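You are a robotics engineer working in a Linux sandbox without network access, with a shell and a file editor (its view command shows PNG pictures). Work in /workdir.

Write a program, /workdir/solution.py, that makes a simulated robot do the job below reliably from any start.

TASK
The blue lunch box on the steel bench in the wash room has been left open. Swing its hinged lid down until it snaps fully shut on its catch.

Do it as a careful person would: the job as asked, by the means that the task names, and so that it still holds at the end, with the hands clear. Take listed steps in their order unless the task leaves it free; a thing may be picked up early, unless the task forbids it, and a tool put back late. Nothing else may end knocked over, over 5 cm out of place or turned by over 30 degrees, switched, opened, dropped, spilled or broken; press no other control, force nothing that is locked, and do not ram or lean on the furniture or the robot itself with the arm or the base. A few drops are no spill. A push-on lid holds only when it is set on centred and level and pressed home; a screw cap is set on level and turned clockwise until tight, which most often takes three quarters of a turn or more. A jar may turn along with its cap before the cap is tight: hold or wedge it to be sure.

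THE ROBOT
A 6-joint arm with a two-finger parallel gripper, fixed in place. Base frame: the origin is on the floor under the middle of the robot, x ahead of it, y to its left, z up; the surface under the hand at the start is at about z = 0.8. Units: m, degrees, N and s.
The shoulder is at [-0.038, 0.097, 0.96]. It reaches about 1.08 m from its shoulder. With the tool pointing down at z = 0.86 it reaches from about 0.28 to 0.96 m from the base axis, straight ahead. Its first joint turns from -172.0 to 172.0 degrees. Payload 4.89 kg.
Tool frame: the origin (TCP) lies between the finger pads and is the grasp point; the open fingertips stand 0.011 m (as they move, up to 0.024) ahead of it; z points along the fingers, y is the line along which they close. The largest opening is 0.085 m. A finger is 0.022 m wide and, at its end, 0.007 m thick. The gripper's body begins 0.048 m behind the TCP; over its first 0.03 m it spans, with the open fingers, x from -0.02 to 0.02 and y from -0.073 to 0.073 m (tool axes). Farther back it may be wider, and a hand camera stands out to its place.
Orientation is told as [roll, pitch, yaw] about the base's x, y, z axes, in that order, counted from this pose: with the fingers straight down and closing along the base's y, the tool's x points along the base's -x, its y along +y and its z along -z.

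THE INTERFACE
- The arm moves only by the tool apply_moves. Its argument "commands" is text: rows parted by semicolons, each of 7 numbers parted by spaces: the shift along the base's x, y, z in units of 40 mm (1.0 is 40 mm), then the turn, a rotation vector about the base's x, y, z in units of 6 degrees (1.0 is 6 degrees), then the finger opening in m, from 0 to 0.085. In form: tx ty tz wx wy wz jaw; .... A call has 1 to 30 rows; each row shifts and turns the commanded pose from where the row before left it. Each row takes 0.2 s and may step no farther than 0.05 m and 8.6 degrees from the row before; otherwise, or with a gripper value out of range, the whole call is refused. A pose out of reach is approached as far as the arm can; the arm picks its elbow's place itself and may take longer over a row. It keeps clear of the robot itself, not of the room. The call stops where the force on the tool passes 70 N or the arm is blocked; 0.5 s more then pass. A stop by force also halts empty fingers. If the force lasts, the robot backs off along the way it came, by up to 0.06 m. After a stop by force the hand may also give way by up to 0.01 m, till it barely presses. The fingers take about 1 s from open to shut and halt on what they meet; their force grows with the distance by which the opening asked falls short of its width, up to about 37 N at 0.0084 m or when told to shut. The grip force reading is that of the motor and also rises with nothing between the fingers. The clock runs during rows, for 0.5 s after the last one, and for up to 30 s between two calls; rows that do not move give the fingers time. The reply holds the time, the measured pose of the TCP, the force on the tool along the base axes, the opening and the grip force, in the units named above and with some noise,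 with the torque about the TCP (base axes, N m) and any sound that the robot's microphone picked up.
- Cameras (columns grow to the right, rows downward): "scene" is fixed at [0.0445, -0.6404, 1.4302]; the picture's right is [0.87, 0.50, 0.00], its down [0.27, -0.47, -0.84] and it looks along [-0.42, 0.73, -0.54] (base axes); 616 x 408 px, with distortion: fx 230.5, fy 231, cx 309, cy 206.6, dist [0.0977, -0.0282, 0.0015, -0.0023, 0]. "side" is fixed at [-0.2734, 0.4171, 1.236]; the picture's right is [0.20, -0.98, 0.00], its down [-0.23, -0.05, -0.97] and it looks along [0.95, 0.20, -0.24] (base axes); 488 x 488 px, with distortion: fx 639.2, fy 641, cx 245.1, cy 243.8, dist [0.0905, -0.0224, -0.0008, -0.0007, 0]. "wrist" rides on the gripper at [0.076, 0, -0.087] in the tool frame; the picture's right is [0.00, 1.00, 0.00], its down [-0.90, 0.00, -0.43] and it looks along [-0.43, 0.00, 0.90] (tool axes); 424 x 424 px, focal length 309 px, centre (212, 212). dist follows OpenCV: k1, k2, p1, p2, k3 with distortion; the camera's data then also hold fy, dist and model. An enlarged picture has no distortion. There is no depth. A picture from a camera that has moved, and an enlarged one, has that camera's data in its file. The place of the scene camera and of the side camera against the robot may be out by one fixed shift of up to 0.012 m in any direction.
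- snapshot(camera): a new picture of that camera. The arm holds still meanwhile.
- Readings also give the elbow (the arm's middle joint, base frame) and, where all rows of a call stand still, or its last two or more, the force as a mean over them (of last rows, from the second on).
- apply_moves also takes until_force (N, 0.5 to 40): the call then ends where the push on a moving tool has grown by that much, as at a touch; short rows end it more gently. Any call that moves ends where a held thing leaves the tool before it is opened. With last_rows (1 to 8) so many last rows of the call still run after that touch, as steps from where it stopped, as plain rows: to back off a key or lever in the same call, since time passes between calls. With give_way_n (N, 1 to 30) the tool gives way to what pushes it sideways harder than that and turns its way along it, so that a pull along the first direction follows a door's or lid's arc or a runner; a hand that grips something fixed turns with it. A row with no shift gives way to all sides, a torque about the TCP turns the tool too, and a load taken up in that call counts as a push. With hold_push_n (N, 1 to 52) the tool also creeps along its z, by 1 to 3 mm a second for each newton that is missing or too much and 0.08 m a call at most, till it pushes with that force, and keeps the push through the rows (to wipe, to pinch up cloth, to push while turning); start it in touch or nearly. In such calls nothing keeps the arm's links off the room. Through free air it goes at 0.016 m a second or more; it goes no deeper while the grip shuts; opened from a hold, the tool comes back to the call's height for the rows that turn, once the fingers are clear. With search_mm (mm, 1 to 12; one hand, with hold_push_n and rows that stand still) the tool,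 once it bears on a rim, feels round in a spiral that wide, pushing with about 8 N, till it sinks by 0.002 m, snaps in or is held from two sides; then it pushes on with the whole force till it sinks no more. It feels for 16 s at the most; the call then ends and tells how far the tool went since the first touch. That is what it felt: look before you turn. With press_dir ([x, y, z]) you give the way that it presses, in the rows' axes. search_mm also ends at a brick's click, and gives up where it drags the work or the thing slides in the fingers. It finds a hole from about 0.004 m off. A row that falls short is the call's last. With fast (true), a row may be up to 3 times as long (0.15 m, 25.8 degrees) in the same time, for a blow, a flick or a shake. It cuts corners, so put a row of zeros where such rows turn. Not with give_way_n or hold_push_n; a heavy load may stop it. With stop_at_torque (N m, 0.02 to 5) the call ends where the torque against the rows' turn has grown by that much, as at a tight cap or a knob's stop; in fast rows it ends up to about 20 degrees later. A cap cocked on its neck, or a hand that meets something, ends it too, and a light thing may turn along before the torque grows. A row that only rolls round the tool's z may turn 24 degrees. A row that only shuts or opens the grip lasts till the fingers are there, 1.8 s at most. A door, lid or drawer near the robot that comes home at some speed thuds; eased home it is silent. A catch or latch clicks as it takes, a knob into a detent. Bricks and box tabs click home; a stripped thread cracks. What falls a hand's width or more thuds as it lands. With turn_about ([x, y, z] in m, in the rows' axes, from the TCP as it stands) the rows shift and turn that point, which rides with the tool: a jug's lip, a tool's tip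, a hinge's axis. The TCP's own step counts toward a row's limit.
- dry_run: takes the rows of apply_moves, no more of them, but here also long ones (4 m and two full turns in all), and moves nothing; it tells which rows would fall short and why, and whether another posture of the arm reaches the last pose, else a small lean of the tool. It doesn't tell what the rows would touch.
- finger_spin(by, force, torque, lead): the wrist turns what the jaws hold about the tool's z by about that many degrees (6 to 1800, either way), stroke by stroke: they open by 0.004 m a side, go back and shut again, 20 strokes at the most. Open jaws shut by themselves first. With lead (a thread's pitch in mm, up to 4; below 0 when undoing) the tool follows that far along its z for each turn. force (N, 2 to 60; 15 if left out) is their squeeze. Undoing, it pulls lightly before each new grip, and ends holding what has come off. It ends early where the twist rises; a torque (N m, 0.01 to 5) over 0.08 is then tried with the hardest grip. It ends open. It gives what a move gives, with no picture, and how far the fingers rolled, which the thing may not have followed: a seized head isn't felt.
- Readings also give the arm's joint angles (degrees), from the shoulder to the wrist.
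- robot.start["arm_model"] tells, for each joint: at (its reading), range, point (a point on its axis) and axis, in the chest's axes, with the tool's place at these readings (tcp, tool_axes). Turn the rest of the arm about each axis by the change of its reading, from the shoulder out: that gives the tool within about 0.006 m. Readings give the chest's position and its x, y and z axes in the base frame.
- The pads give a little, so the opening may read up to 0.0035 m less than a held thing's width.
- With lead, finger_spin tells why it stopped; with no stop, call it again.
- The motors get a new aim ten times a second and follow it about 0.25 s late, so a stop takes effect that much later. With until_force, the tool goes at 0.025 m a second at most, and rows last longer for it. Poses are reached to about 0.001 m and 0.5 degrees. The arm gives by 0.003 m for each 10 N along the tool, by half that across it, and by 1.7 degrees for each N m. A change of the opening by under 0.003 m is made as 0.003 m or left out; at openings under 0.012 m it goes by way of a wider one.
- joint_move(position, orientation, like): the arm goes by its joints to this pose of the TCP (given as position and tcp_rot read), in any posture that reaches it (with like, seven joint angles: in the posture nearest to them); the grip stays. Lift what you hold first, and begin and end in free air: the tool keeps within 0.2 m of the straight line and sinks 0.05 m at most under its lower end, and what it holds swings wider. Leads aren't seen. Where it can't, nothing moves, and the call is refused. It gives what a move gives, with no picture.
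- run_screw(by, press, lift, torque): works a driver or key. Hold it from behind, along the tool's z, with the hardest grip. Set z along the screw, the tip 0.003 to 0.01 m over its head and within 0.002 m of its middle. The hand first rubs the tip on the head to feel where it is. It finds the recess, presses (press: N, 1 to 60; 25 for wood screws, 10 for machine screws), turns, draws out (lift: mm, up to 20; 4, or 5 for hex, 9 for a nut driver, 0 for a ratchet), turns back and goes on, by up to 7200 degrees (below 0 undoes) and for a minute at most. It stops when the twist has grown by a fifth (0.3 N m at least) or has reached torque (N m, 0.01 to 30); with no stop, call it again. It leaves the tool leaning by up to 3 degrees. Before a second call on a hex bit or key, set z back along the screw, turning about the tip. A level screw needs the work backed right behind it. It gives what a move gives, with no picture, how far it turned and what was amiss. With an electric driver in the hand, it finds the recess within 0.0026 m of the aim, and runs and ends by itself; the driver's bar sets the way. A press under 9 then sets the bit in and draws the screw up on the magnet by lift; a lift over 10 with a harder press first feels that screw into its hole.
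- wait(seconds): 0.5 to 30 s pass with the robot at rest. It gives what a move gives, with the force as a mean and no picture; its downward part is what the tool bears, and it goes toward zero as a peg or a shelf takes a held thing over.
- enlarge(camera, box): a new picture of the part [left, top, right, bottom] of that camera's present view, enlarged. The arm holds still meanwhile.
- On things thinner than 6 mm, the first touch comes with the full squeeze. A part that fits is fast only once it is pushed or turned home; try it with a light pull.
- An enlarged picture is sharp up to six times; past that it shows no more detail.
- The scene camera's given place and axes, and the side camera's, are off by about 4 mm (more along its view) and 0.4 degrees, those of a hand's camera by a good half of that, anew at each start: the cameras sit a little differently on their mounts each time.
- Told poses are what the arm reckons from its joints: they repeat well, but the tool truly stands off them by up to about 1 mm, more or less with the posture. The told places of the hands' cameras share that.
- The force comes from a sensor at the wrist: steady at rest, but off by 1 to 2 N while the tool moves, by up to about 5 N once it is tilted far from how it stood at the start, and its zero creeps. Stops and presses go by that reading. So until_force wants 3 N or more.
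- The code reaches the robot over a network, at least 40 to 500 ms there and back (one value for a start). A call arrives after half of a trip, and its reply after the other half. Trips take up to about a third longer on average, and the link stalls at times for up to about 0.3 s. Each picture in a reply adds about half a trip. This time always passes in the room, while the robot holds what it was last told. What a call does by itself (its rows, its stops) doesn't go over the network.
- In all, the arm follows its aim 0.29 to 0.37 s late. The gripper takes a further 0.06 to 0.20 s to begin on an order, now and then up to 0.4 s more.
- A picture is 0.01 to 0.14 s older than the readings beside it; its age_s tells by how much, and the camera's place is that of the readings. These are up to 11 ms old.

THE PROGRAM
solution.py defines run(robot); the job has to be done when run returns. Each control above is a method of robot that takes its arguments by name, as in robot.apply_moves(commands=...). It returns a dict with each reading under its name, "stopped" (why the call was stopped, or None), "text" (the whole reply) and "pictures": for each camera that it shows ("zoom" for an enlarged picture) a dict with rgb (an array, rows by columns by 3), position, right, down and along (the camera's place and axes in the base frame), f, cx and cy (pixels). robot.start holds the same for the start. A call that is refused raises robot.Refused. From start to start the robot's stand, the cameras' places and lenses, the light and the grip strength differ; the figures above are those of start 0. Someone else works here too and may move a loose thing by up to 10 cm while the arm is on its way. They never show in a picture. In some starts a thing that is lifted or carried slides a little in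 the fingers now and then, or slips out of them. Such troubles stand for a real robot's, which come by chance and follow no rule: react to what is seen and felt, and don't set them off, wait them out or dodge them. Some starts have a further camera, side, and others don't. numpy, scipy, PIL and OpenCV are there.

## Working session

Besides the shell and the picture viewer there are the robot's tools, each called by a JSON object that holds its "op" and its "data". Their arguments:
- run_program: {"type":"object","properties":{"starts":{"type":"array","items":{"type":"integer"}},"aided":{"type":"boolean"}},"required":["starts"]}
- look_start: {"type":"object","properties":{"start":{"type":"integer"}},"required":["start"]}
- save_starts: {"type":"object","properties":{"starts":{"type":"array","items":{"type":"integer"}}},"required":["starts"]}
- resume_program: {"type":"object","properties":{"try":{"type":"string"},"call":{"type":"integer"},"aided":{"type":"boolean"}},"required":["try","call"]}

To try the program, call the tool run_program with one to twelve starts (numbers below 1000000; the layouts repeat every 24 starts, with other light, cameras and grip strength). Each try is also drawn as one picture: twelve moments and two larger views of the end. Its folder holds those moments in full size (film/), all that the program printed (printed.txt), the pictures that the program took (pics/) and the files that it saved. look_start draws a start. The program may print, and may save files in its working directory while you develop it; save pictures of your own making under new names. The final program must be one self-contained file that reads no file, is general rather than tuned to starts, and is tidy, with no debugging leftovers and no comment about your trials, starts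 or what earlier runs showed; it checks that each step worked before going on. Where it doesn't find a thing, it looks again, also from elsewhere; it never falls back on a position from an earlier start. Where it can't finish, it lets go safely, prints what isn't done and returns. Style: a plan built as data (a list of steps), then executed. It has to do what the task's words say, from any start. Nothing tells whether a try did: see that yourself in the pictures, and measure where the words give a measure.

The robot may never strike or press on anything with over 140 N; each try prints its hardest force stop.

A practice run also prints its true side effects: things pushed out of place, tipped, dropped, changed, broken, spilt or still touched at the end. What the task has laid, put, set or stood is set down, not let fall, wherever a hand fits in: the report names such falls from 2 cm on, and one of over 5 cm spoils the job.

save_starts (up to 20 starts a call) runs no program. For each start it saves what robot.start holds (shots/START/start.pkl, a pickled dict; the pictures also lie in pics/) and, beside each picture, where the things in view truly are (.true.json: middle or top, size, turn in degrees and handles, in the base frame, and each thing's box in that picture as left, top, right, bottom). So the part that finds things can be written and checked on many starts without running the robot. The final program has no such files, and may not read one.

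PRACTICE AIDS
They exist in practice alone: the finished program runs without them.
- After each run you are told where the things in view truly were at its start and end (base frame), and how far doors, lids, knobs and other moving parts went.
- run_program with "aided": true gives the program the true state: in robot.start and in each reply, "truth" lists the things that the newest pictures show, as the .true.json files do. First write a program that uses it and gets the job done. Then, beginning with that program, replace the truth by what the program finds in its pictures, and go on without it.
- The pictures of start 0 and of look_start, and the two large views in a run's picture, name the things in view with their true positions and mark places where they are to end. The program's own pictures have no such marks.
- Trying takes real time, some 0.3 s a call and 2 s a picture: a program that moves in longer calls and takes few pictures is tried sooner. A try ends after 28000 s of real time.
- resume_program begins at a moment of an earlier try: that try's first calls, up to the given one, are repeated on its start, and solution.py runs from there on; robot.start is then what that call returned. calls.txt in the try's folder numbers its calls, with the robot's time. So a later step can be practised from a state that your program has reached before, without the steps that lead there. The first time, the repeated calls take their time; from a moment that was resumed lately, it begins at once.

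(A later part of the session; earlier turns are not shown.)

View /workdir/tmp/m1.png

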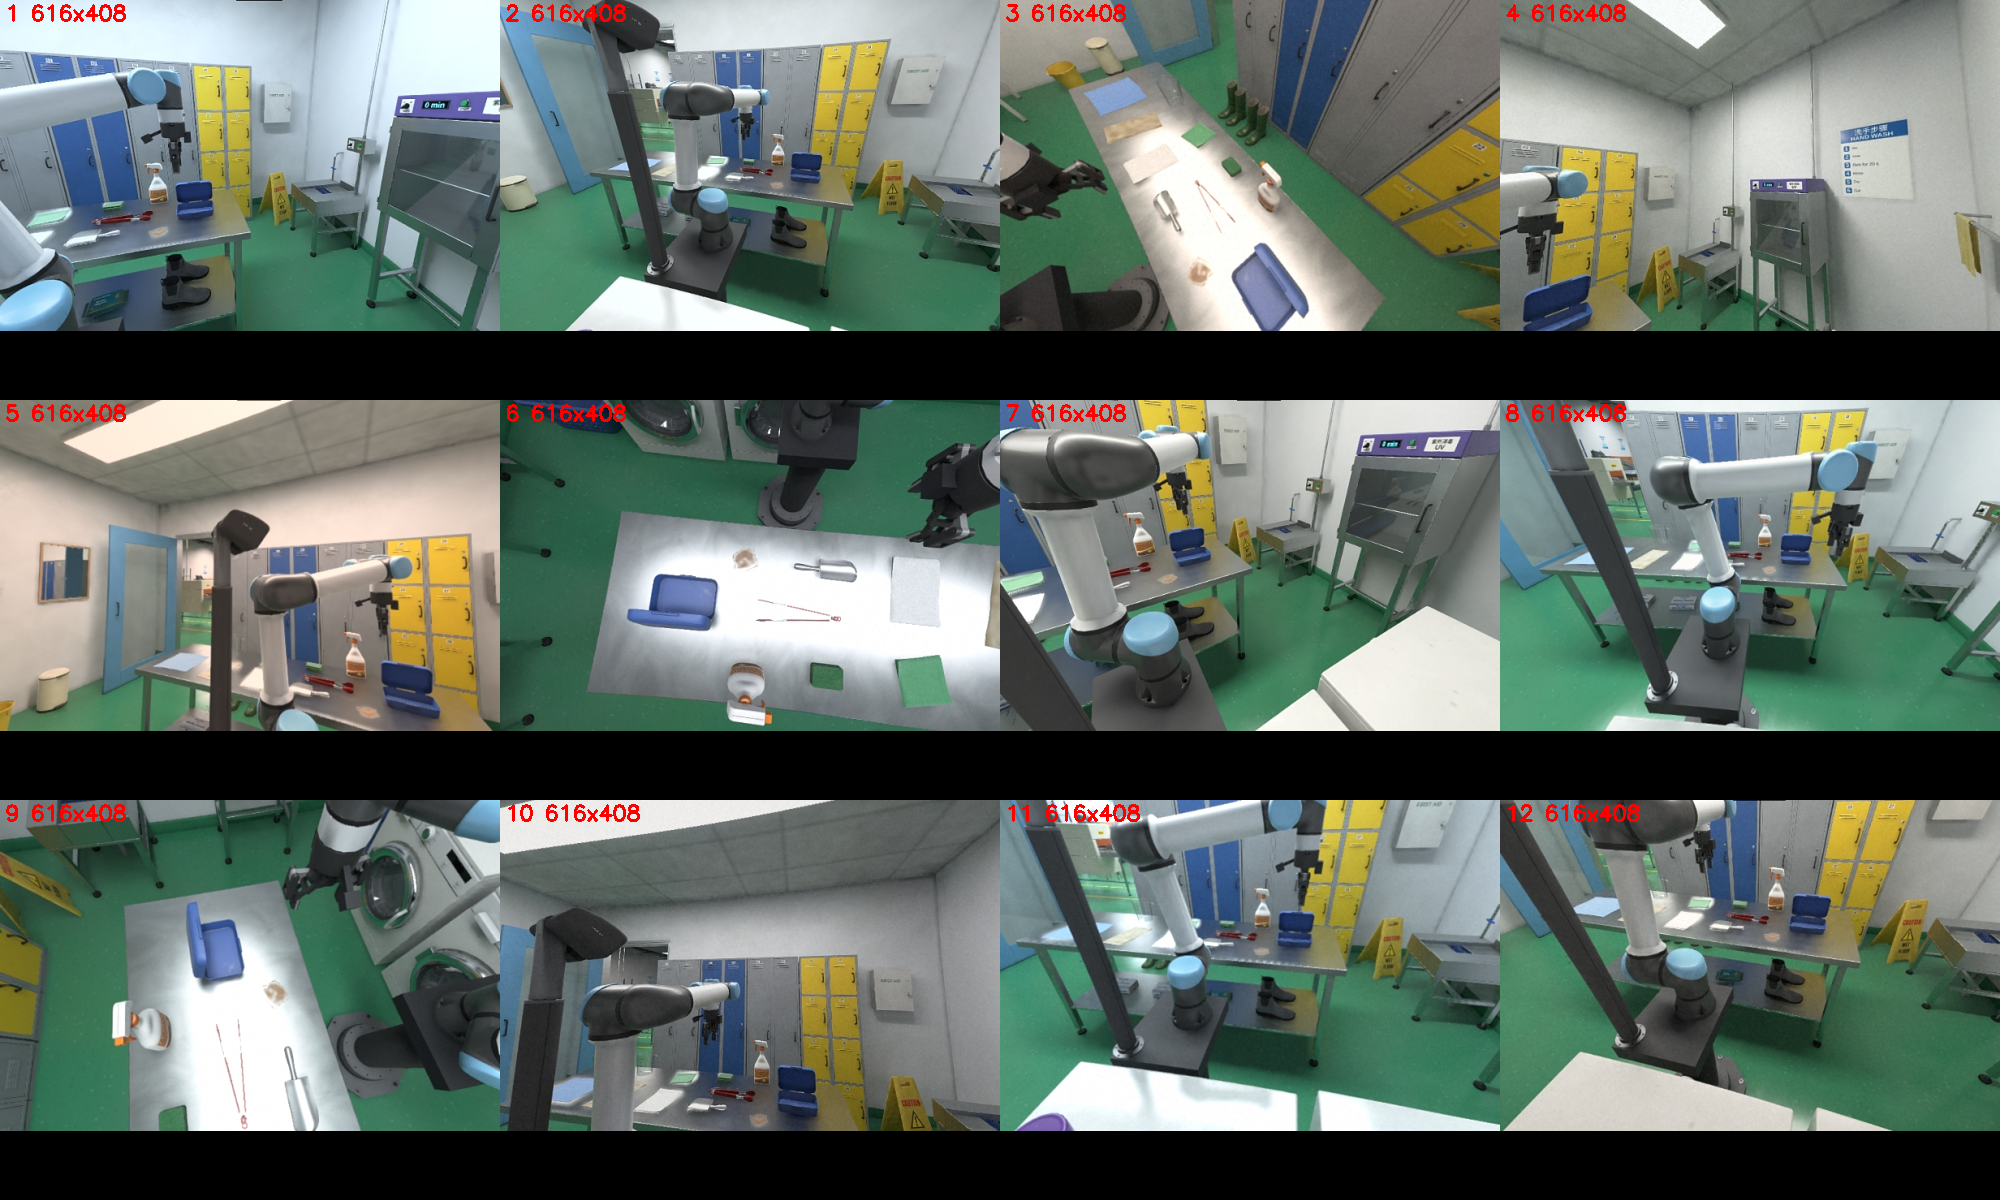

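View /workdir/tmp/m2.png

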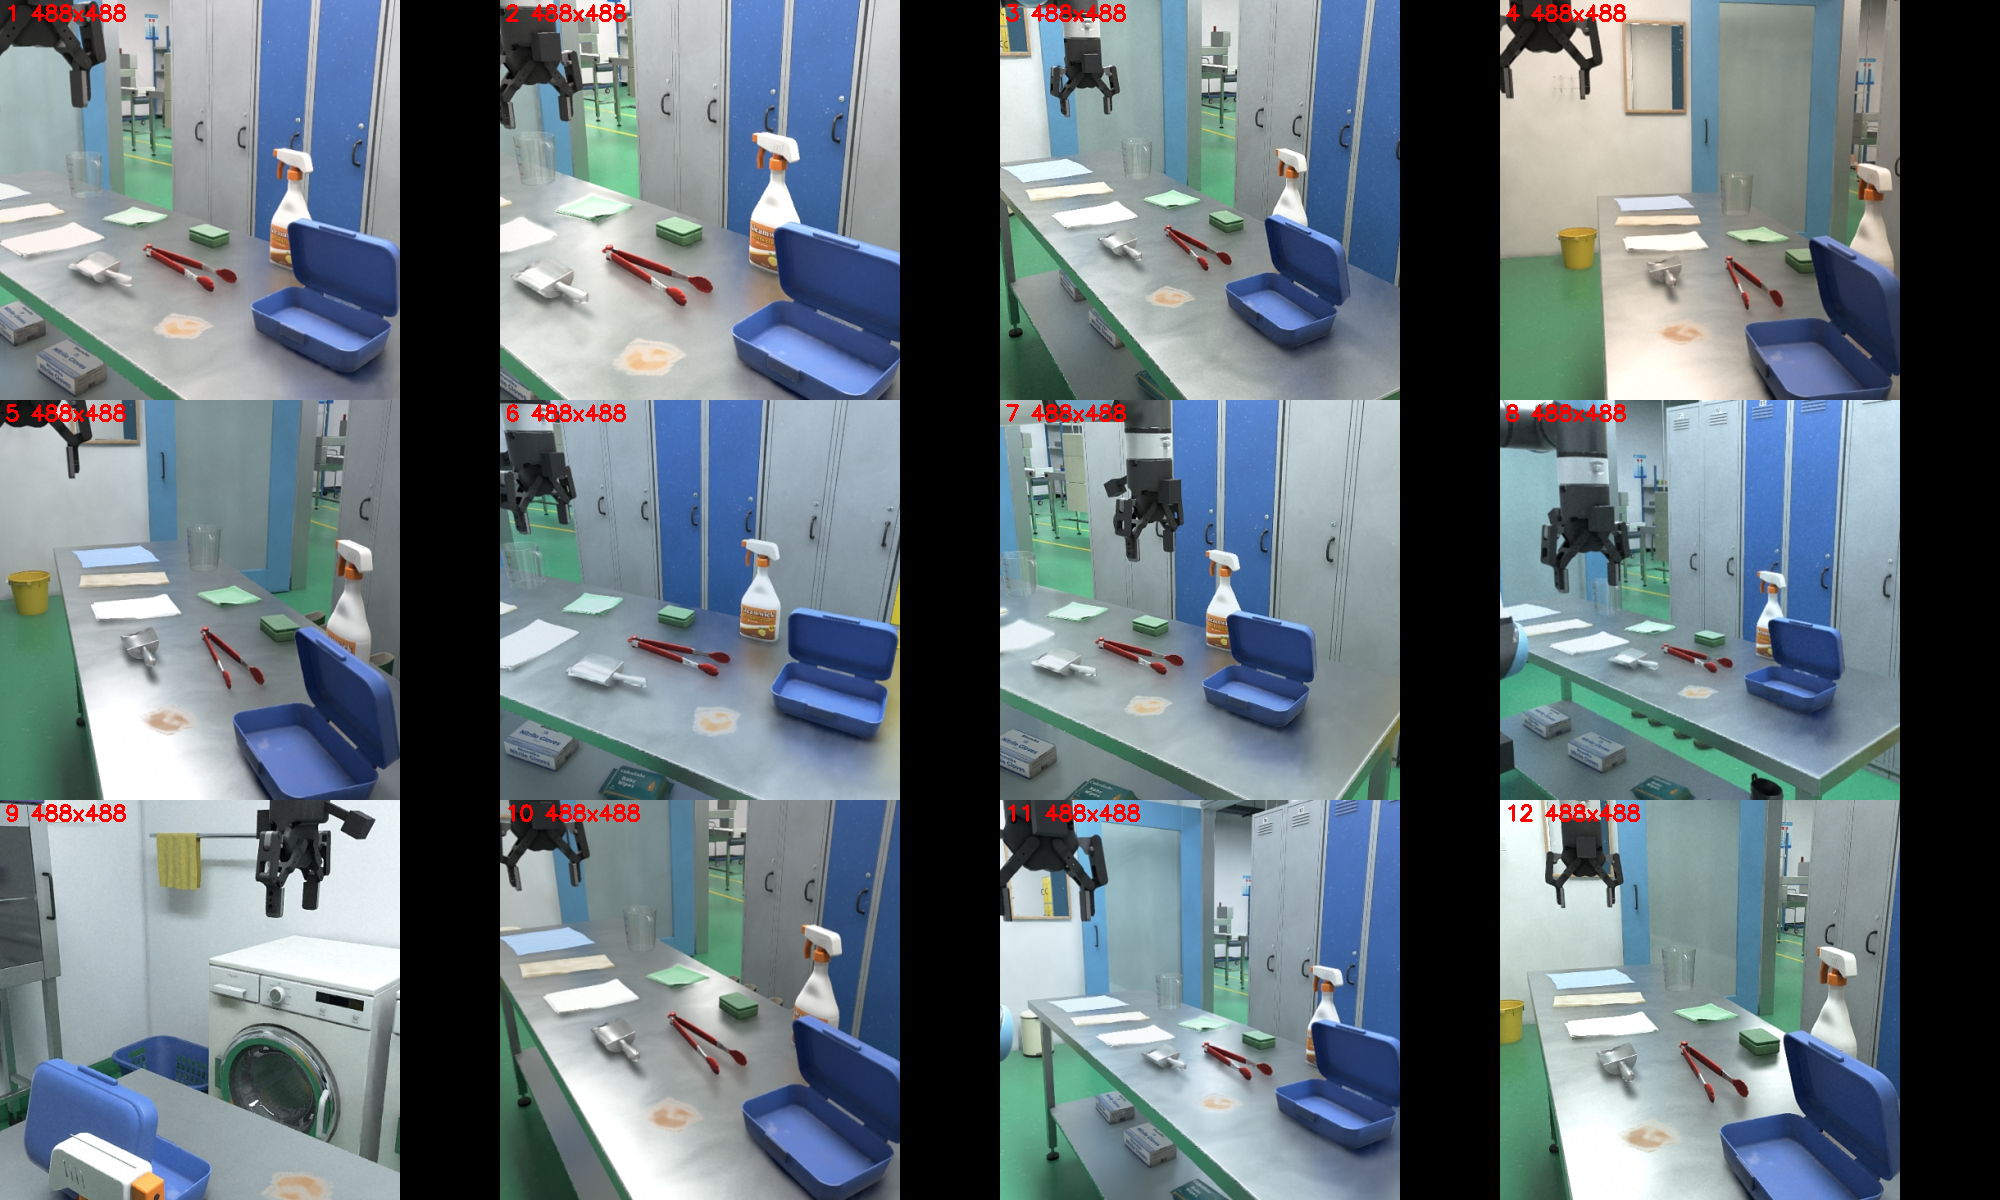

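View /workdir/tmp/m3.png

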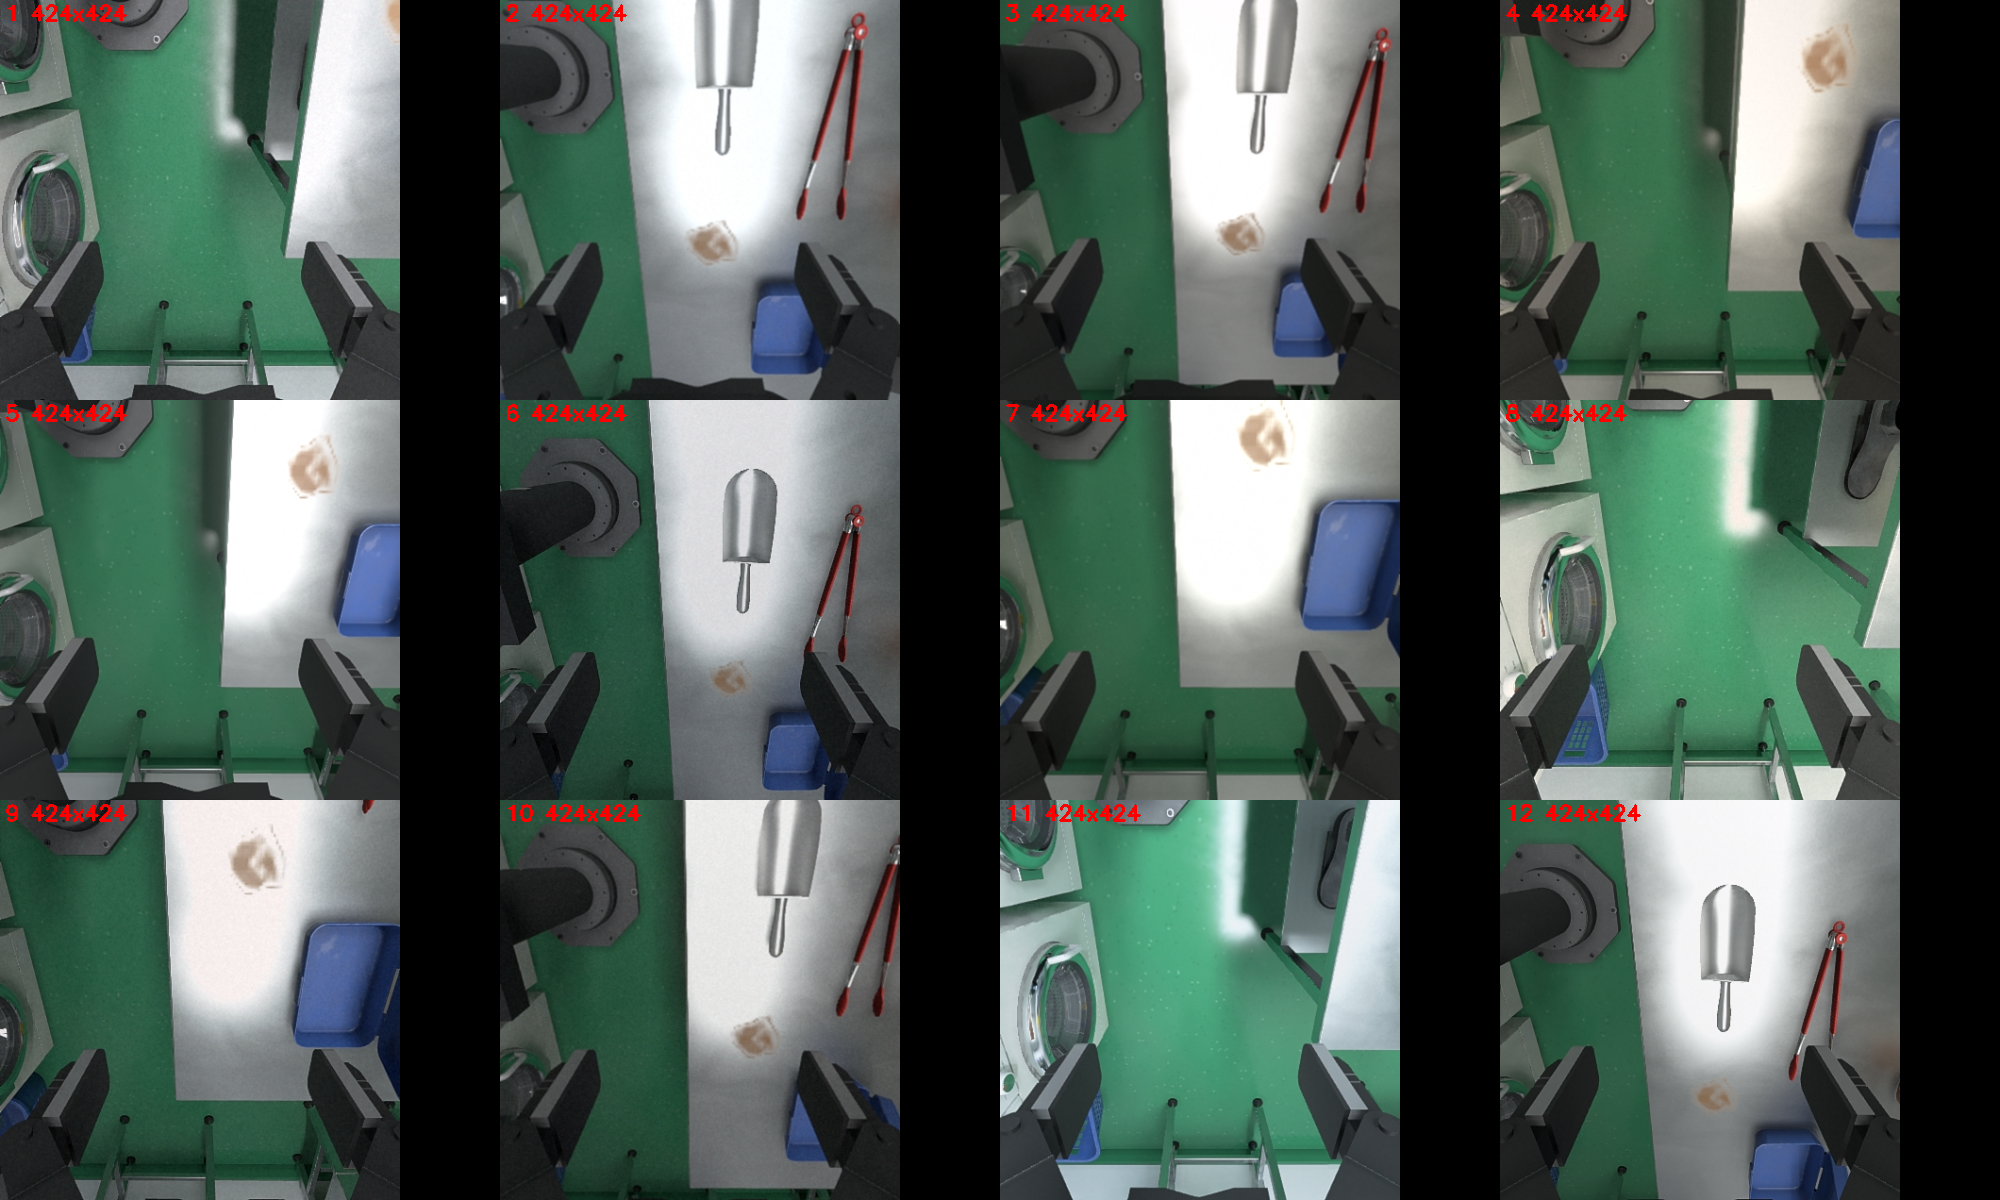

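```bash
cd /workdir; cat > devlib.py <<'E'
import numpy as np, pickle
from scipy.spatial.transform import Rotation as Rot
R0=np.diag([-1.,1,-1])
def rot_of(r): return Rot.from_euler('xyz',r['tcp_rot'],degrees=True)
class Arm:
    def __init__(s,robot):
        s.robot=robot; s.last=robot.start; s.p=np.array(robot.start['position']); s.R=rot_of(robot.start); s.jaw=0.085
    def rows(s,pts,step=0.045,ang=8):
        out=[];p=s.p;R=s.R
        for (q,Q) in pts:
            q=np.array(q,float)
            d=q-p; w=(Q*R.inv()).as_rotvec(degrees=True)
            n=max(1,int(np.ceil(max(np.linalg.norm(d)/step,np.linalg.norm(w)/ang))))
            for i in range(n): out.append(np.r_[d/n/0.04,w/n/6,s.jaw])
            p,R=q,Q
        return '; '.join(' '.join(f'{v:.4f}' for v in r) for r in out)
    def go(s,pts,step=0.045,**kw):
        r=s.robot.apply_moves(commands=s.rows(pts,step),**kw)
        s.last=r; s.p=np.array(r['position']); s.R=rot_of(r)
        return r
def E(*a): return Rot.from_euler('xyz',a,degrees=True)
E
cat devlib.py > solution.py; cat >> solution.py <<'E'
def run(robot):
    a=Arm(robot)
    out=[]
    for p,R in [((0.35,0.60,1.12),E(0,0,0)),((0.40,0.68,1.08),E(0,0,0)),((0.40,0.62,1.02),E(0,0,90)),((0.40,0.56,0.93),E(30,0,0)*E(0,0,90)),((0.30,0.60,1.08),E(0,0,45))]:
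        print(robot.dry_run(commands=a.rows([(p,R)]))['text'])
        r=a.go([(p,R)])
        print(r['text'], list(r.keys()), list(r['pictures']))
        out.append(r)
        s=robot.snapshot(camera='wrist'); out.append(s); print(s['text'])
    z=robot.enlarge(camera='side',box=[40,260,260,488]); out.append(z); print(z['text'],{k:v for k,v in z['pictures']['zoom'].items() if k!='rgb'})
    z=robot.enlarge(camera='wrist',box=[100,100,300,300]); out.append(z); print(z['text'],{k:v for k,v in z['pictures']['zoom'].items() if k!='rgb'})
    pickle.dump(out,open('out.pkl','wb'))
E
```

```text
(no output)
```

{"op": "run_program", "data": {"starts": [0], "aided": true}}

```text
start 0: the program ran to its end; ended at 11 s after 17 calls; force stops 0; side effects: none; picture: runs/003_start0/film.png
truly, at the start (base frame, m): lunch box lid middle [0.43, 0.754, 0.921], turned to 75.0 degrees (shut 0.0, open 105.0); lunch box middle [0.43, 0.68, 0.821], turned 0.0 degrees
truly, at the end (base frame, m): lunch box lid middle [0.43, 0.754, 0.921], turned to 75.0 degrees (shut 0.0, open 105.0); lunch box middle [0.43, 0.68, 0.821], turned 0.0 degrees; spray bottle middle [0.2, 0.9, 0.935], turned 0.0 degrees; tongs middle [0.056, 0.715, 0.815], turned 0.0 degrees; flour scoop middle [-0.03, 0.54, 0.821], turned 0.0 degrees
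truly, parts that move: lunch box lid turns from 0 (shut) to 105 (open) degrees: 75 at the start, 75 to 75 on the way, 75 at the end
 [0.2, 0.1, 89.9]
ft_force: [-0.8, 0.1, 0.1]
moment: [0.0, -0.09, 0.01]
gripper_width: 0.0852
grasp_force: 0.0
joint angles: [50.2, 29.4, 0.0, 70.6, 99.7, 89.9, -39.6]
elbow: [0.188, 0.1649, 1.33]
joints allow a turn about the tool's z of: [210.0, -130.0]
chest position: [0.0, 0.0003, 0.96]
chest axes: [[1.0, 0.0, 0.0], [0.0, 1.0, 0.0], [0.0, 0.0, 1.0]] ['stopped', 'text', 'time', 'position', 'tcp_rot', 'ft_force', 'moment', 'gripper_width', 'grasp_force', 'joint angles', 'elbow', "joints allow a turn about the tool's z of", 'chest position', 'chest axes', 'truth', 'pictures'] []
taken
every row is in reach
time: 8.3
position: [0.4, 0.5603, 0.9297]
tcp_rot: [-0.2, -30.2, 90.0]
ft_force: [-1.0, 2.1, 0.6]
moment: [-0.31, -0.1, -0.07]
gripper_width: 0.0852
grasp_force: 0.0
joint angles: [38.3, 20.1, 0.0, 110.5, 150.5, 66.8, -47.6]
elbow: [0.1701, 0.096, 1.359]
joints allow a turn about the tool's z of: [220.0, -120.0]
chest position: [0.0, 0.0003, 0.96]
chest axes: [[1.0, 0.0, 0.0], [0.0, 1.0, 0.0], [0.0, 0.0, 1.0]] ['stopped', 'text', 'time', 'position', 'tcp_rot', 'ft_force', 'moment', 'gripper_width', 'grasp_force', 'joint angles', 'elbow', "joints allow a turn about the tool's z of", 'chest position', 'chest axes', 'truth', 'pictures'] []
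taken
every row is in reach
time: 10.6
position: [0.2991, 0.6006, 1.0798]
tcp_rot: [0.0, -0.3, 44.9]
ft_force: [-0.9, -0.7, 0.2]
moment: [0.08, -0.11, 0.01]
gripper_width: 0.0852
grasp_force: 0.0
joint angles: [56.4, 19.4, 0.0, 76.4, 96.0, 90.1, 11.5]
elbow: [0.132, 0.1209, 1.3609]
joints allow a turn about the tool's z of: [160.0, -180.0]
chest position: [0.0, 0.0003, 0.96]
chest axes: [[1.0, 0.0, 0.0], [0.0, 1.0, 0.0], [0.0, 0.0, 1.0]] ['stopped', 'text', 'time', 'position', 'tcp_rot', 'ft_force', 'moment', 'gripper_width', 'grasp_force', 'joint angles', 'elbow', "joints allow a turn about the tool's z of", 'chest position', 'chest axes', 'truth', 'pictures'] []
taken
2.17 times; it has an f, cx and cy of its own {'position': array([-0.2734,  0.4171,  1.236 ]), 'right': array([ 0.2026, -0.9793,  0.    ]), 'down': array([-0.2312, -0.0478, -0.9717]), 'along': array([ 0.9516,  0.1969, -0.2361]), 'f': 1388.3, 'cx': 448.3, 'cy': -35.0, 'age_s': 0.061}
2.12 times; it has an f, cx and cy of its own {'position': array([0.245 , 0.5463, 1.1669]), 'right': array([-0.7063,  0.7079,  0.0009]), 'down': array([0.6381, 0.6362, 0.4337]), 'along': array([ 0.3064,  0.3069, -0.9011]), 'f': 654.2, 'cx': 237.4, 'cy': 237.4, 'age_s': 0.043}
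```

```bash
cd /workdir; ls -R runs/003_start0; head -c 2500 runs/003_start0/printed.txt; cat runs/003_start0/calls.txt | cut -c1-200
```

```text
runs/003_start0:
calls.txt
film
film.png
out.pkl
pics
printed.txt
solution.py

runs/003_start0/film:
00_0s.png
01_0s.png
02_0s.png
03_7s.png
04_7s.png
05_7s.png
06_7s.png
07_7s.png
08_7s.png
09_11s.png
10_11s.png
11_11s.png

runs/003_start0/pics:
000_scene.json
000_scene.png
000_side.json
000_side.png
000_wrist.json
000_wrist.png
003_wrist.json
003_wrist.png
006_wrist.json
006_wrist.png
010_wrist.json
010_wrist.png
013_wrist.json
013_wrist.png
016_wrist.json
016_wrist.png
017_zoom.json
017_zoom.png
018_zoom.json
018_zoom.png
every row is in reach
time: 1.6
position: [0.3497, 0.6005, 1.1201]
tcp_rot: [-0.2, 0.0, 0.0]
ft_force: [-0.4, 0.3, -0.3]
moment: [-0.04, -0.05, 0.0]
gripper_width: 0.0852
grasp_force: 0.1
joint angles: [52.7, 22.4, 0.0, 66.2, 88.5, 90.1, 52.7]
elbow: [0.153, 0.1329, 1.353]
joints allow a turn about the tool's z of: [120.0, -220.0]
chest position: [0.0, 0.0004, 0.96]
chest axes: [[1.0, 0.0, 0.0], [0.0, 1.0, -0.0001], [0.0, 0.0001, 1.0]] ['stopped', 'text', 'time', 'position', 'tcp_rot', 'ft_force', 'moment', 'gripper_width', 'grasp_force', 'joint angles', 'elbow', "joints allow a turn about the tool's z of", 'chest position', 'chest axes', 'truth', 'pictures'] []
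taken
every row is in reach
time: 3.2
position: [0.4004, 0.6796, 1.0797]
tcp_rot: [0.0, 0.1, 0.0]
ft_force: [-0.7, -0.3, 0.2]
moment: [0.05, -0.1, 0.0]
gripper_width: 0.0852
grasp_force: 0.2
joint angles: [53.2, 37.2, 0.0, 49.4, 86.5, 89.9, 53.2]
elbow: [0.2079, 0.21, 1.299]
joints allow a turn about the tool's z of: [120.0, -220.0]
chest position: [0.0, 0.0004, 0.96]
chest axes: [[1.0, 0.0, 0.0], [0.0, 1.0, -0.0001], [0.0, 0.0001, 1.0]] ['stopped', 'text', 'time', 'position', 'tcp_rot', 'ft_force', 'moment', 'gripper_width', 'grasp_force', 'joint angles', 'elbow', "joints allow a turn about the tool's z of", 'chest position', 'chest axes', 'truth', 'pictures'] []
taken
every row is in reach
time: 6.5
position: [0.4004, 0.6189, 1.0205]
tcp_rot: [0.2, 0.1, 89.9]
ft_force: [-0.8, 0.1, 0.1]
moment: [0.0, -0.09, 0.01]
gripper_width: 0.0852
grasp_force: 0.0
joint angles: [50.2, 29.4, 0.0, 70.6, 99.7, 89.9, -39.6]
elbow: [0.188, 0.1649, 1.33]
joints allow a turn about the tool's z of: [210.0, -130.0]
chest position: [0.0, 0.0003, 0.96]
chest axes: [[1.0, 0.0, 0.0], [0.0, 1.0, 0.0], [0.0, 0.0, 1.0]] ['stopped', 'text', 'time', 'position', 'tcp_rot', 'ft_force', 'moment', 'gripper_width', 'grasp_force', 'joint angles', 'elbow', "joints allow a turn about the tool's z of", 'chest position', 'chest axes', 'truth', 'pictures'] []
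taken
every row is in reach
time: 8.3
position: [0.4, 0.5603, 0.9297]
tcp_rot: [-0.2, -30.2, 90.0]
ft_force: [-1.0, 2.1, 0.6]
moment: [-0.31, -0.1, -0.07]
gripper_width: 0.0852
grasp_force: 0.0
joint angles: [38.3, 20.1, 0.0, 110.5, 150.5, 66.8, -47.6]
elbow: [0.1701, 0.096, 1.359]
joints allow a turn about the tool's z of: [220.0, -120.0]
chest position: [0.0, 0.0003, 0.96]
chest axes: [[1.0, 0.0, 0.0], [0.0, 1.0, 0.0], [0.0, 0.0, 1.0]] ['stopped', 'text', 'time', 'position', 'tcp_r1 0.1 s dry_run
2 1.6 s apply_moves
3 1.7 s snapshot
4 1.8 s dry_run
5 3.2 s apply_moves
6 3.3 s snapshot
7 3.4 s dry_run
8 6.5 s apply_moves
9 6.6 s snapshot
10 6.7 s dry_run
11 8.3 s apply_moves
12 8.4 s snapshot
13 8.5 s dry_run
14 10.6 s apply_moves
15 10.7 s snapshot
16 10.8 s enlarge
17 11.0 s enlarge
```

View /workdir/runs/003_start0/film.png

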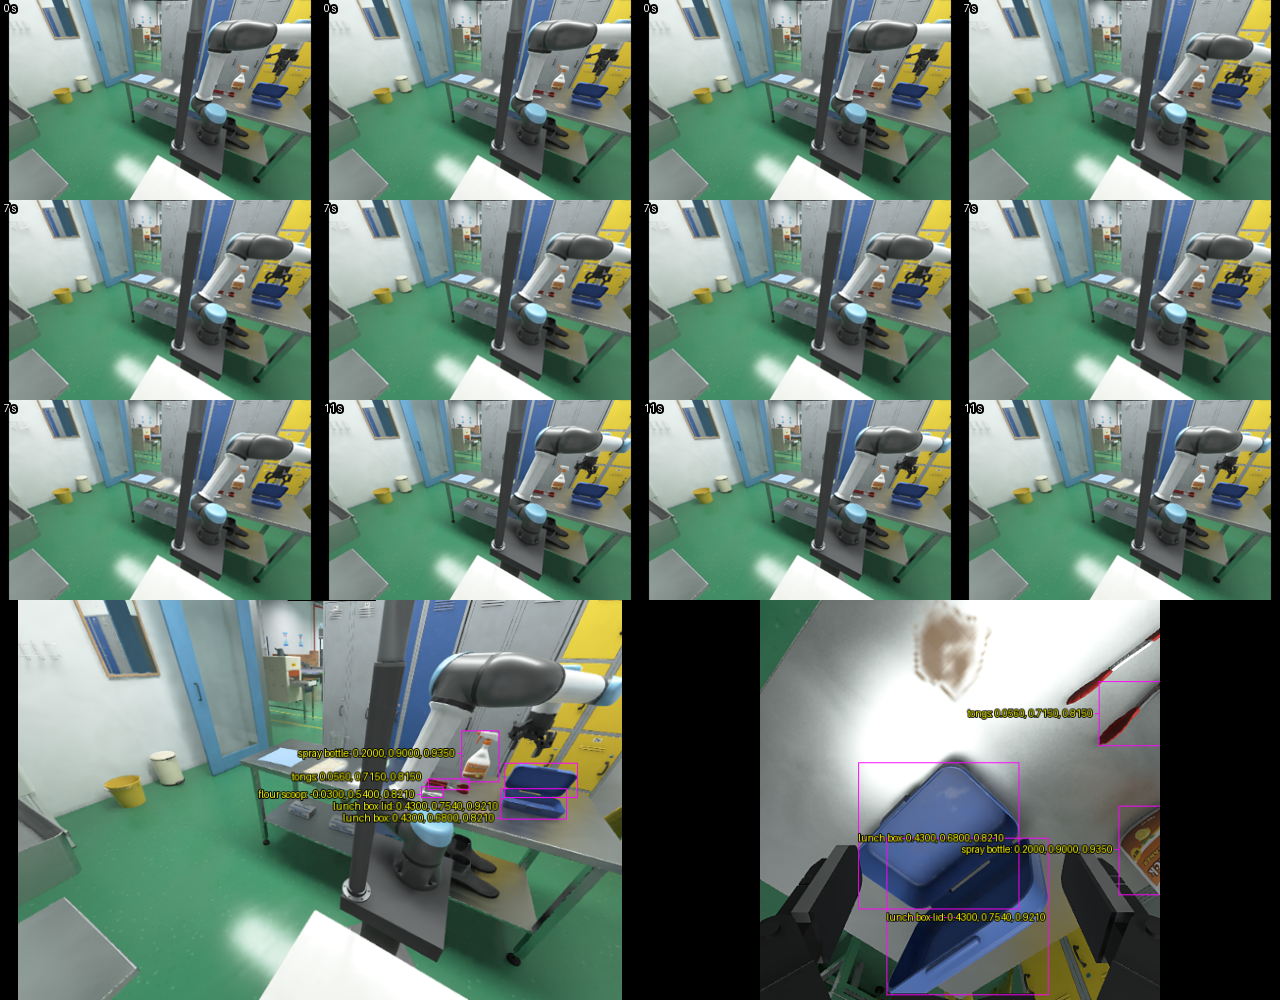

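```bash
cd /workdir; cat > tile.py <<'E'
import sys,cv2,numpy as np
out=sys.argv[1]; n=int(sys.argv[2]); S=int(sys.argv[3]); ims=[]
for f in sys.argv[4:]:
    im=cv2.imread(f); h,w=im.shape[:2]; k=S/max(h,w)
    im=cv2.resize(im,None,fx=k,fy=k,interpolation=cv2.INTER_CUBIC if k>1 else cv2.INTER_AREA)
    c=np.zeros((S,S,3),np.uint8); c[:im.shape[0],:im.shape[1]]=im[:S,:S]
    cv2.putText(c,f[-32:],(5,15),0,0.45,(0,0,255),1); ims.append(c)
while len(ims)%n: ims.append(np.zeros_like(ims[0]))
cv2.imwrite(out,np.vstack([np.hstack(ims[i:i+n]) for i in range(0,len(ims),n)]))
E
P=runs/003_start0/pics; python3 tile.py tmp/t.png 3 640 $P/003_wrist.png $P/006_wrist.png $P/010_wrist.png $P/013_wrist.png $P/017_zoom.png $P/018_zoom.png
```

```text
(no output)
```

View /workdir/tmp/t.png

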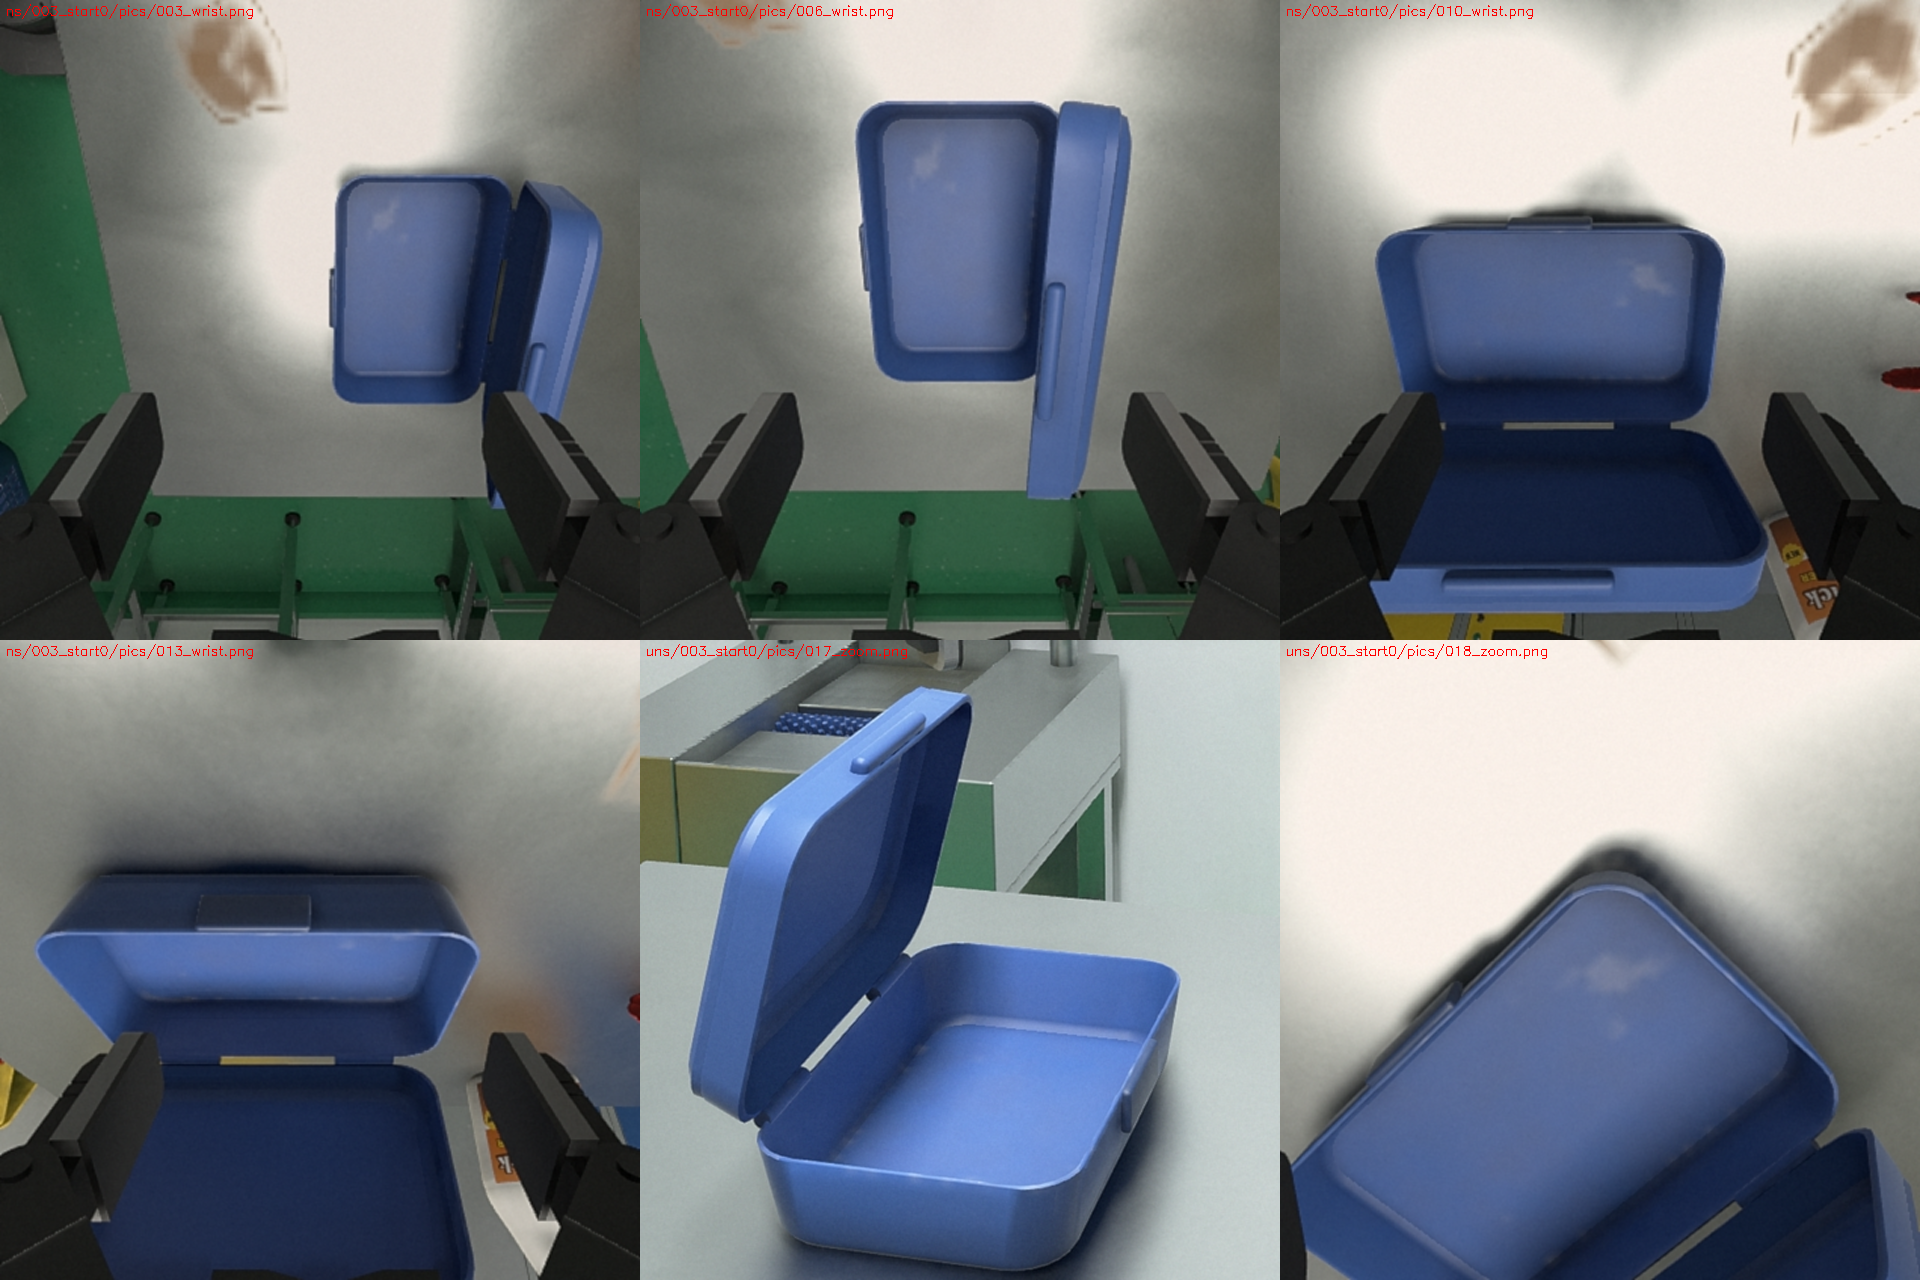

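```bash
cd /workdir; cat devlib.py > solution.py; cat >> solution.py <<'E'
def brief(r):
    extra=[l for l in r['text'].split('\n') if not l.startswith(('time','position','tcp_rot','ft_force','moment','gripper_w','grasp','joint','elbow','chest'))]
    t={x['name']:x for x in r.get('truth',[])}
    l=t.get('lunch box lid',{})
    print(r.get('time'),r.get('position'),r.get('ft_force'),r['stopped'],extra,'| lid',l.get('now'),l.get('pivot'),l.get('axis'))
def run(robot):
    a=Arm(robot); out=[]
    lid=[t for t in robot.start['truth'] if t['name']=='lunch box lid'][0]
    P=np.array(lid['pivot'])
    R=E(30,0,0)*E(0,0,-90)
    z=R.apply([0,0,-1])
    def tip(th,u=0.115,n=0.037):
        t=np.radians(th)
        return P+u*np.array([0,-np.cos(t),np.sin(t)])+n*np.array([0,np.sin(t),np.cos(t)])-0.024*z
    a.jaw=0.0
    def snap():
        s=robot.snapshot(camera='wrist'); out.append(s)
        l=[t for t in s['truth'] if t['name']=='lunch box lid']
        print('    lid',[(x['now'],x['pivot'],x['axis']) for x in l])
    r=a.go([(P+[0,-0.12,0.25],R)]); brief(r); print(r['joint angles']); snap()
    q=tip(88)
    r=a.go([(q+[0,0,0.09],R)]); brief(r); print(r['joint angles']); snap()
    r=a.go([(q,R)]); brief(r); snap()
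    for th in (80,75,70,60,50,40,30,20,12):
        r=a.go([(tip(th),R)],step=0.008); brief(r); snap()
    for i in range(14):
        r=a.go([(a.p+[0,0,-0.004-0.0002*max(0,r['ft_force'][2])],R)],step=0.002); brief(r); snap()
        if r['ft_force'][2]>45: break
    r=a.go([(a.p+[0,0,0.15],R)]); brief(r); snap()
    for c in ('side','scene'):
        out.append(robot.snapshot(camera=c))
    pickle.dump(out,open('out.pkl','wb'))
E
```

```text
(no output)
```

{"op": "run_program", "data": {"starts": [2], "aided": true}}

```text
start 2: the program ran to its end; ended at 33 s after 48 calls; force stops 0; side effects: none; picture: runs/004_start2/film.png
truly, at the start (base frame, m): lunch box lid middle [0.43, 0.804, 0.921], turned to 75.0 degrees (shut 0.0, open 105.0); flour scoop middle [-0.03, 0.59, 0.821], turned 0.0 degrees; tongs middle [0.056, 0.765, 0.815], turned 0.0 degrees; spray bottle trigger middle [0.163, 0.95, 1.025], turned to -0.0 degrees (shut 0.0, open 20.0)
truly, at the end (base frame, m): lunch box lid middle [0.43, 0.727, 0.867], turned to -0.0 degrees (shut 0.0, open 105.0); lunch box middle [0.43, 0.73, 0.822], turned 0.0 degrees; spray bottle middle [0.2, 0.95, 0.935], turned 0.0 degrees; tongs middle [0.056, 0.765, 0.815], turned 0.0 degrees
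truly, parts that move: lunch box lid turns from 0 (shut) to 105 (open) degrees: 75 at the start, -0 to 75 on the way, -0 at the end; spray bottle trigger turns from 0 (shut) to 20 (open) degrees: -0 at the start, -0 to -0 on the way, -0 at the end
 0.845] [-1.0, 0.0, 0.0]
    lid [(2.6, [0.43, 0.801, 0.845], [-1.0, 0.0, 0.0])]
13.2 [0.4303, 0.7252, 0.9672] [-0.1, 0.8, -0.4] None [] | lid 2.6 [0.43, 0.801, 0.845] [-1.0, 0.0, 0.0]
    lid [(2.6, [0.43, 0.801, 0.845], [-1.0, 0.0, 0.0])]
14.5 [0.4301, 0.7071, 0.954] [-0.1, 1.6, -0.7] None [] | lid 2.6 [0.43, 0.801, 0.845] [-1.0, 0.0, 0.0]
    lid [(2.6, [0.43, 0.801, 0.845], [-1.0, 0.0, 0.0])]
15.8 [0.4302, 0.6941, 0.9394] [-0.3, 1.5, 0.4] None [] | lid 2.6 [0.43, 0.801, 0.845] [-1.0, 0.0, 0.0]
    lid [(2.6, [0.43, 0.801, 0.845], [-1.0, 0.0, 0.0])]
17.1 [0.4296, 0.6839, 0.9245] [-0.3, 1.5, 0.1] None [] | lid 2.6 [0.43, 0.801, 0.845] [-1.0, 0.0, 0.0]
    lid [(2.6, [0.43, 0.801, 0.845], [-1.0, 0.0, 0.0])]
18.5 [0.4294, 0.6836, 0.9205] [0.0, 1.1, -0.3] None [] | lid 2.6 [0.43, 0.801, 0.845] [-1.0, 0.0, 0.0]
    lid [(2.6, [0.43, 0.801, 0.845], [-1.0, 0.0, 0.0])]
19.8 [0.4295, 0.6837, 0.9165] [-0.5, 1.5, 0.1] None [] | lid 2.6 [0.43, 0.801, 0.845] [-1.0, 0.0, 0.0]
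    lid [(2.6, [0.43, 0.801, 0.845], [-1.0, 0.0, 0.0])]
21.1 [0.4294, 0.6839, 0.9125] [-0.3, 1.1, 0.2] None [] | lid 2.6 [0.43, 0.801, 0.845] [-1.0, 0.0, 0.0]
    lid [(2.6, [0.43, 0.801, 0.845], [-1.0, 0.0, 0.0])]
22.4 [0.4296, 0.6839, 0.9096] [-0.1, 1.2, 0.0] None [] | lid 2.6 [0.43, 0.801, 0.845] [-1.0, 0.0, 0.0]
    lid [(2.6, [0.43, 0.801, 0.845], [-1.0, 0.0, 0.0])]
23.8 [0.4296, 0.6836, 0.9061] [-0.8, 1.4, 2.3] None [] | lid 2.4 [0.43, 0.801, 0.845] [-1.0, 0.0, 0.0]
    lid [(2.4, [0.43, 0.801, 0.845], [-1.0, 0.0, 0.0])]
25.1 [0.4293, 0.6833, 0.9044] [-1.5, 0.2, 8.7] None [] | lid 1.7 [0.43, 0.801, 0.845] [-1.0, 0.0, 0.0]
    lid [(1.7, [0.43, 0.801, 0.845], [-1.0, 0.0, 0.0])]
26.4 [0.4296, 0.6826, 0.9013] [-1.6, -3.0, 12.1] None ['heard: click'] | lid -0.0 [0.43, 0.801, 0.845] [-1.0, 0.0, 0.0]
    lid [(-0.0, [0.43, 0.801, 0.845], [-1.0, 0.0, 0.0])]
27.9 [0.4296, 0.6823, 0.9011] [-3.5, -2.9, 22.7] None [] | lid -0.0 [0.43, 0.801, 0.845] [-1.0, 0.0, 0.0]
    lid [(-0.0, [0.43, 0.801, 0.845], [-1.0, 0.0, 0.0])]
29.6 [0.4296, 0.6823, 0.901] [-5.4, -4.2, 39.1] None [] | lid -0.0 [0.43, 0.801, 0.845] [-1.0, 0.0, 0.0]
    lid [(-0.0, [0.43, 0.801, 0.845], [-1.0, 0.0, 0.0])]
31.6 [0.4296, 0.6823, 0.9009] [-10.1, -6.2, 60.4] None [] | lid -0.0 [0.43, 0.801, 0.845] [-1.0, 0.0, 0.0]
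    lid [(-0.0, [0.43, 0.801, 0.845], [-1.0, 0.0, 0.0])]
33.1 [0.4289, 0.6833, 1.0176] [-0.4, 1.8, -0.7] None [] | lid -0.0 [0.43, 0.801, 0.845] [-1.0, 0.0, 0.0]
    lid [(-0.0, [0.43, 0.801, 0.845], [-1.0, 0.0, 0.0])]
```

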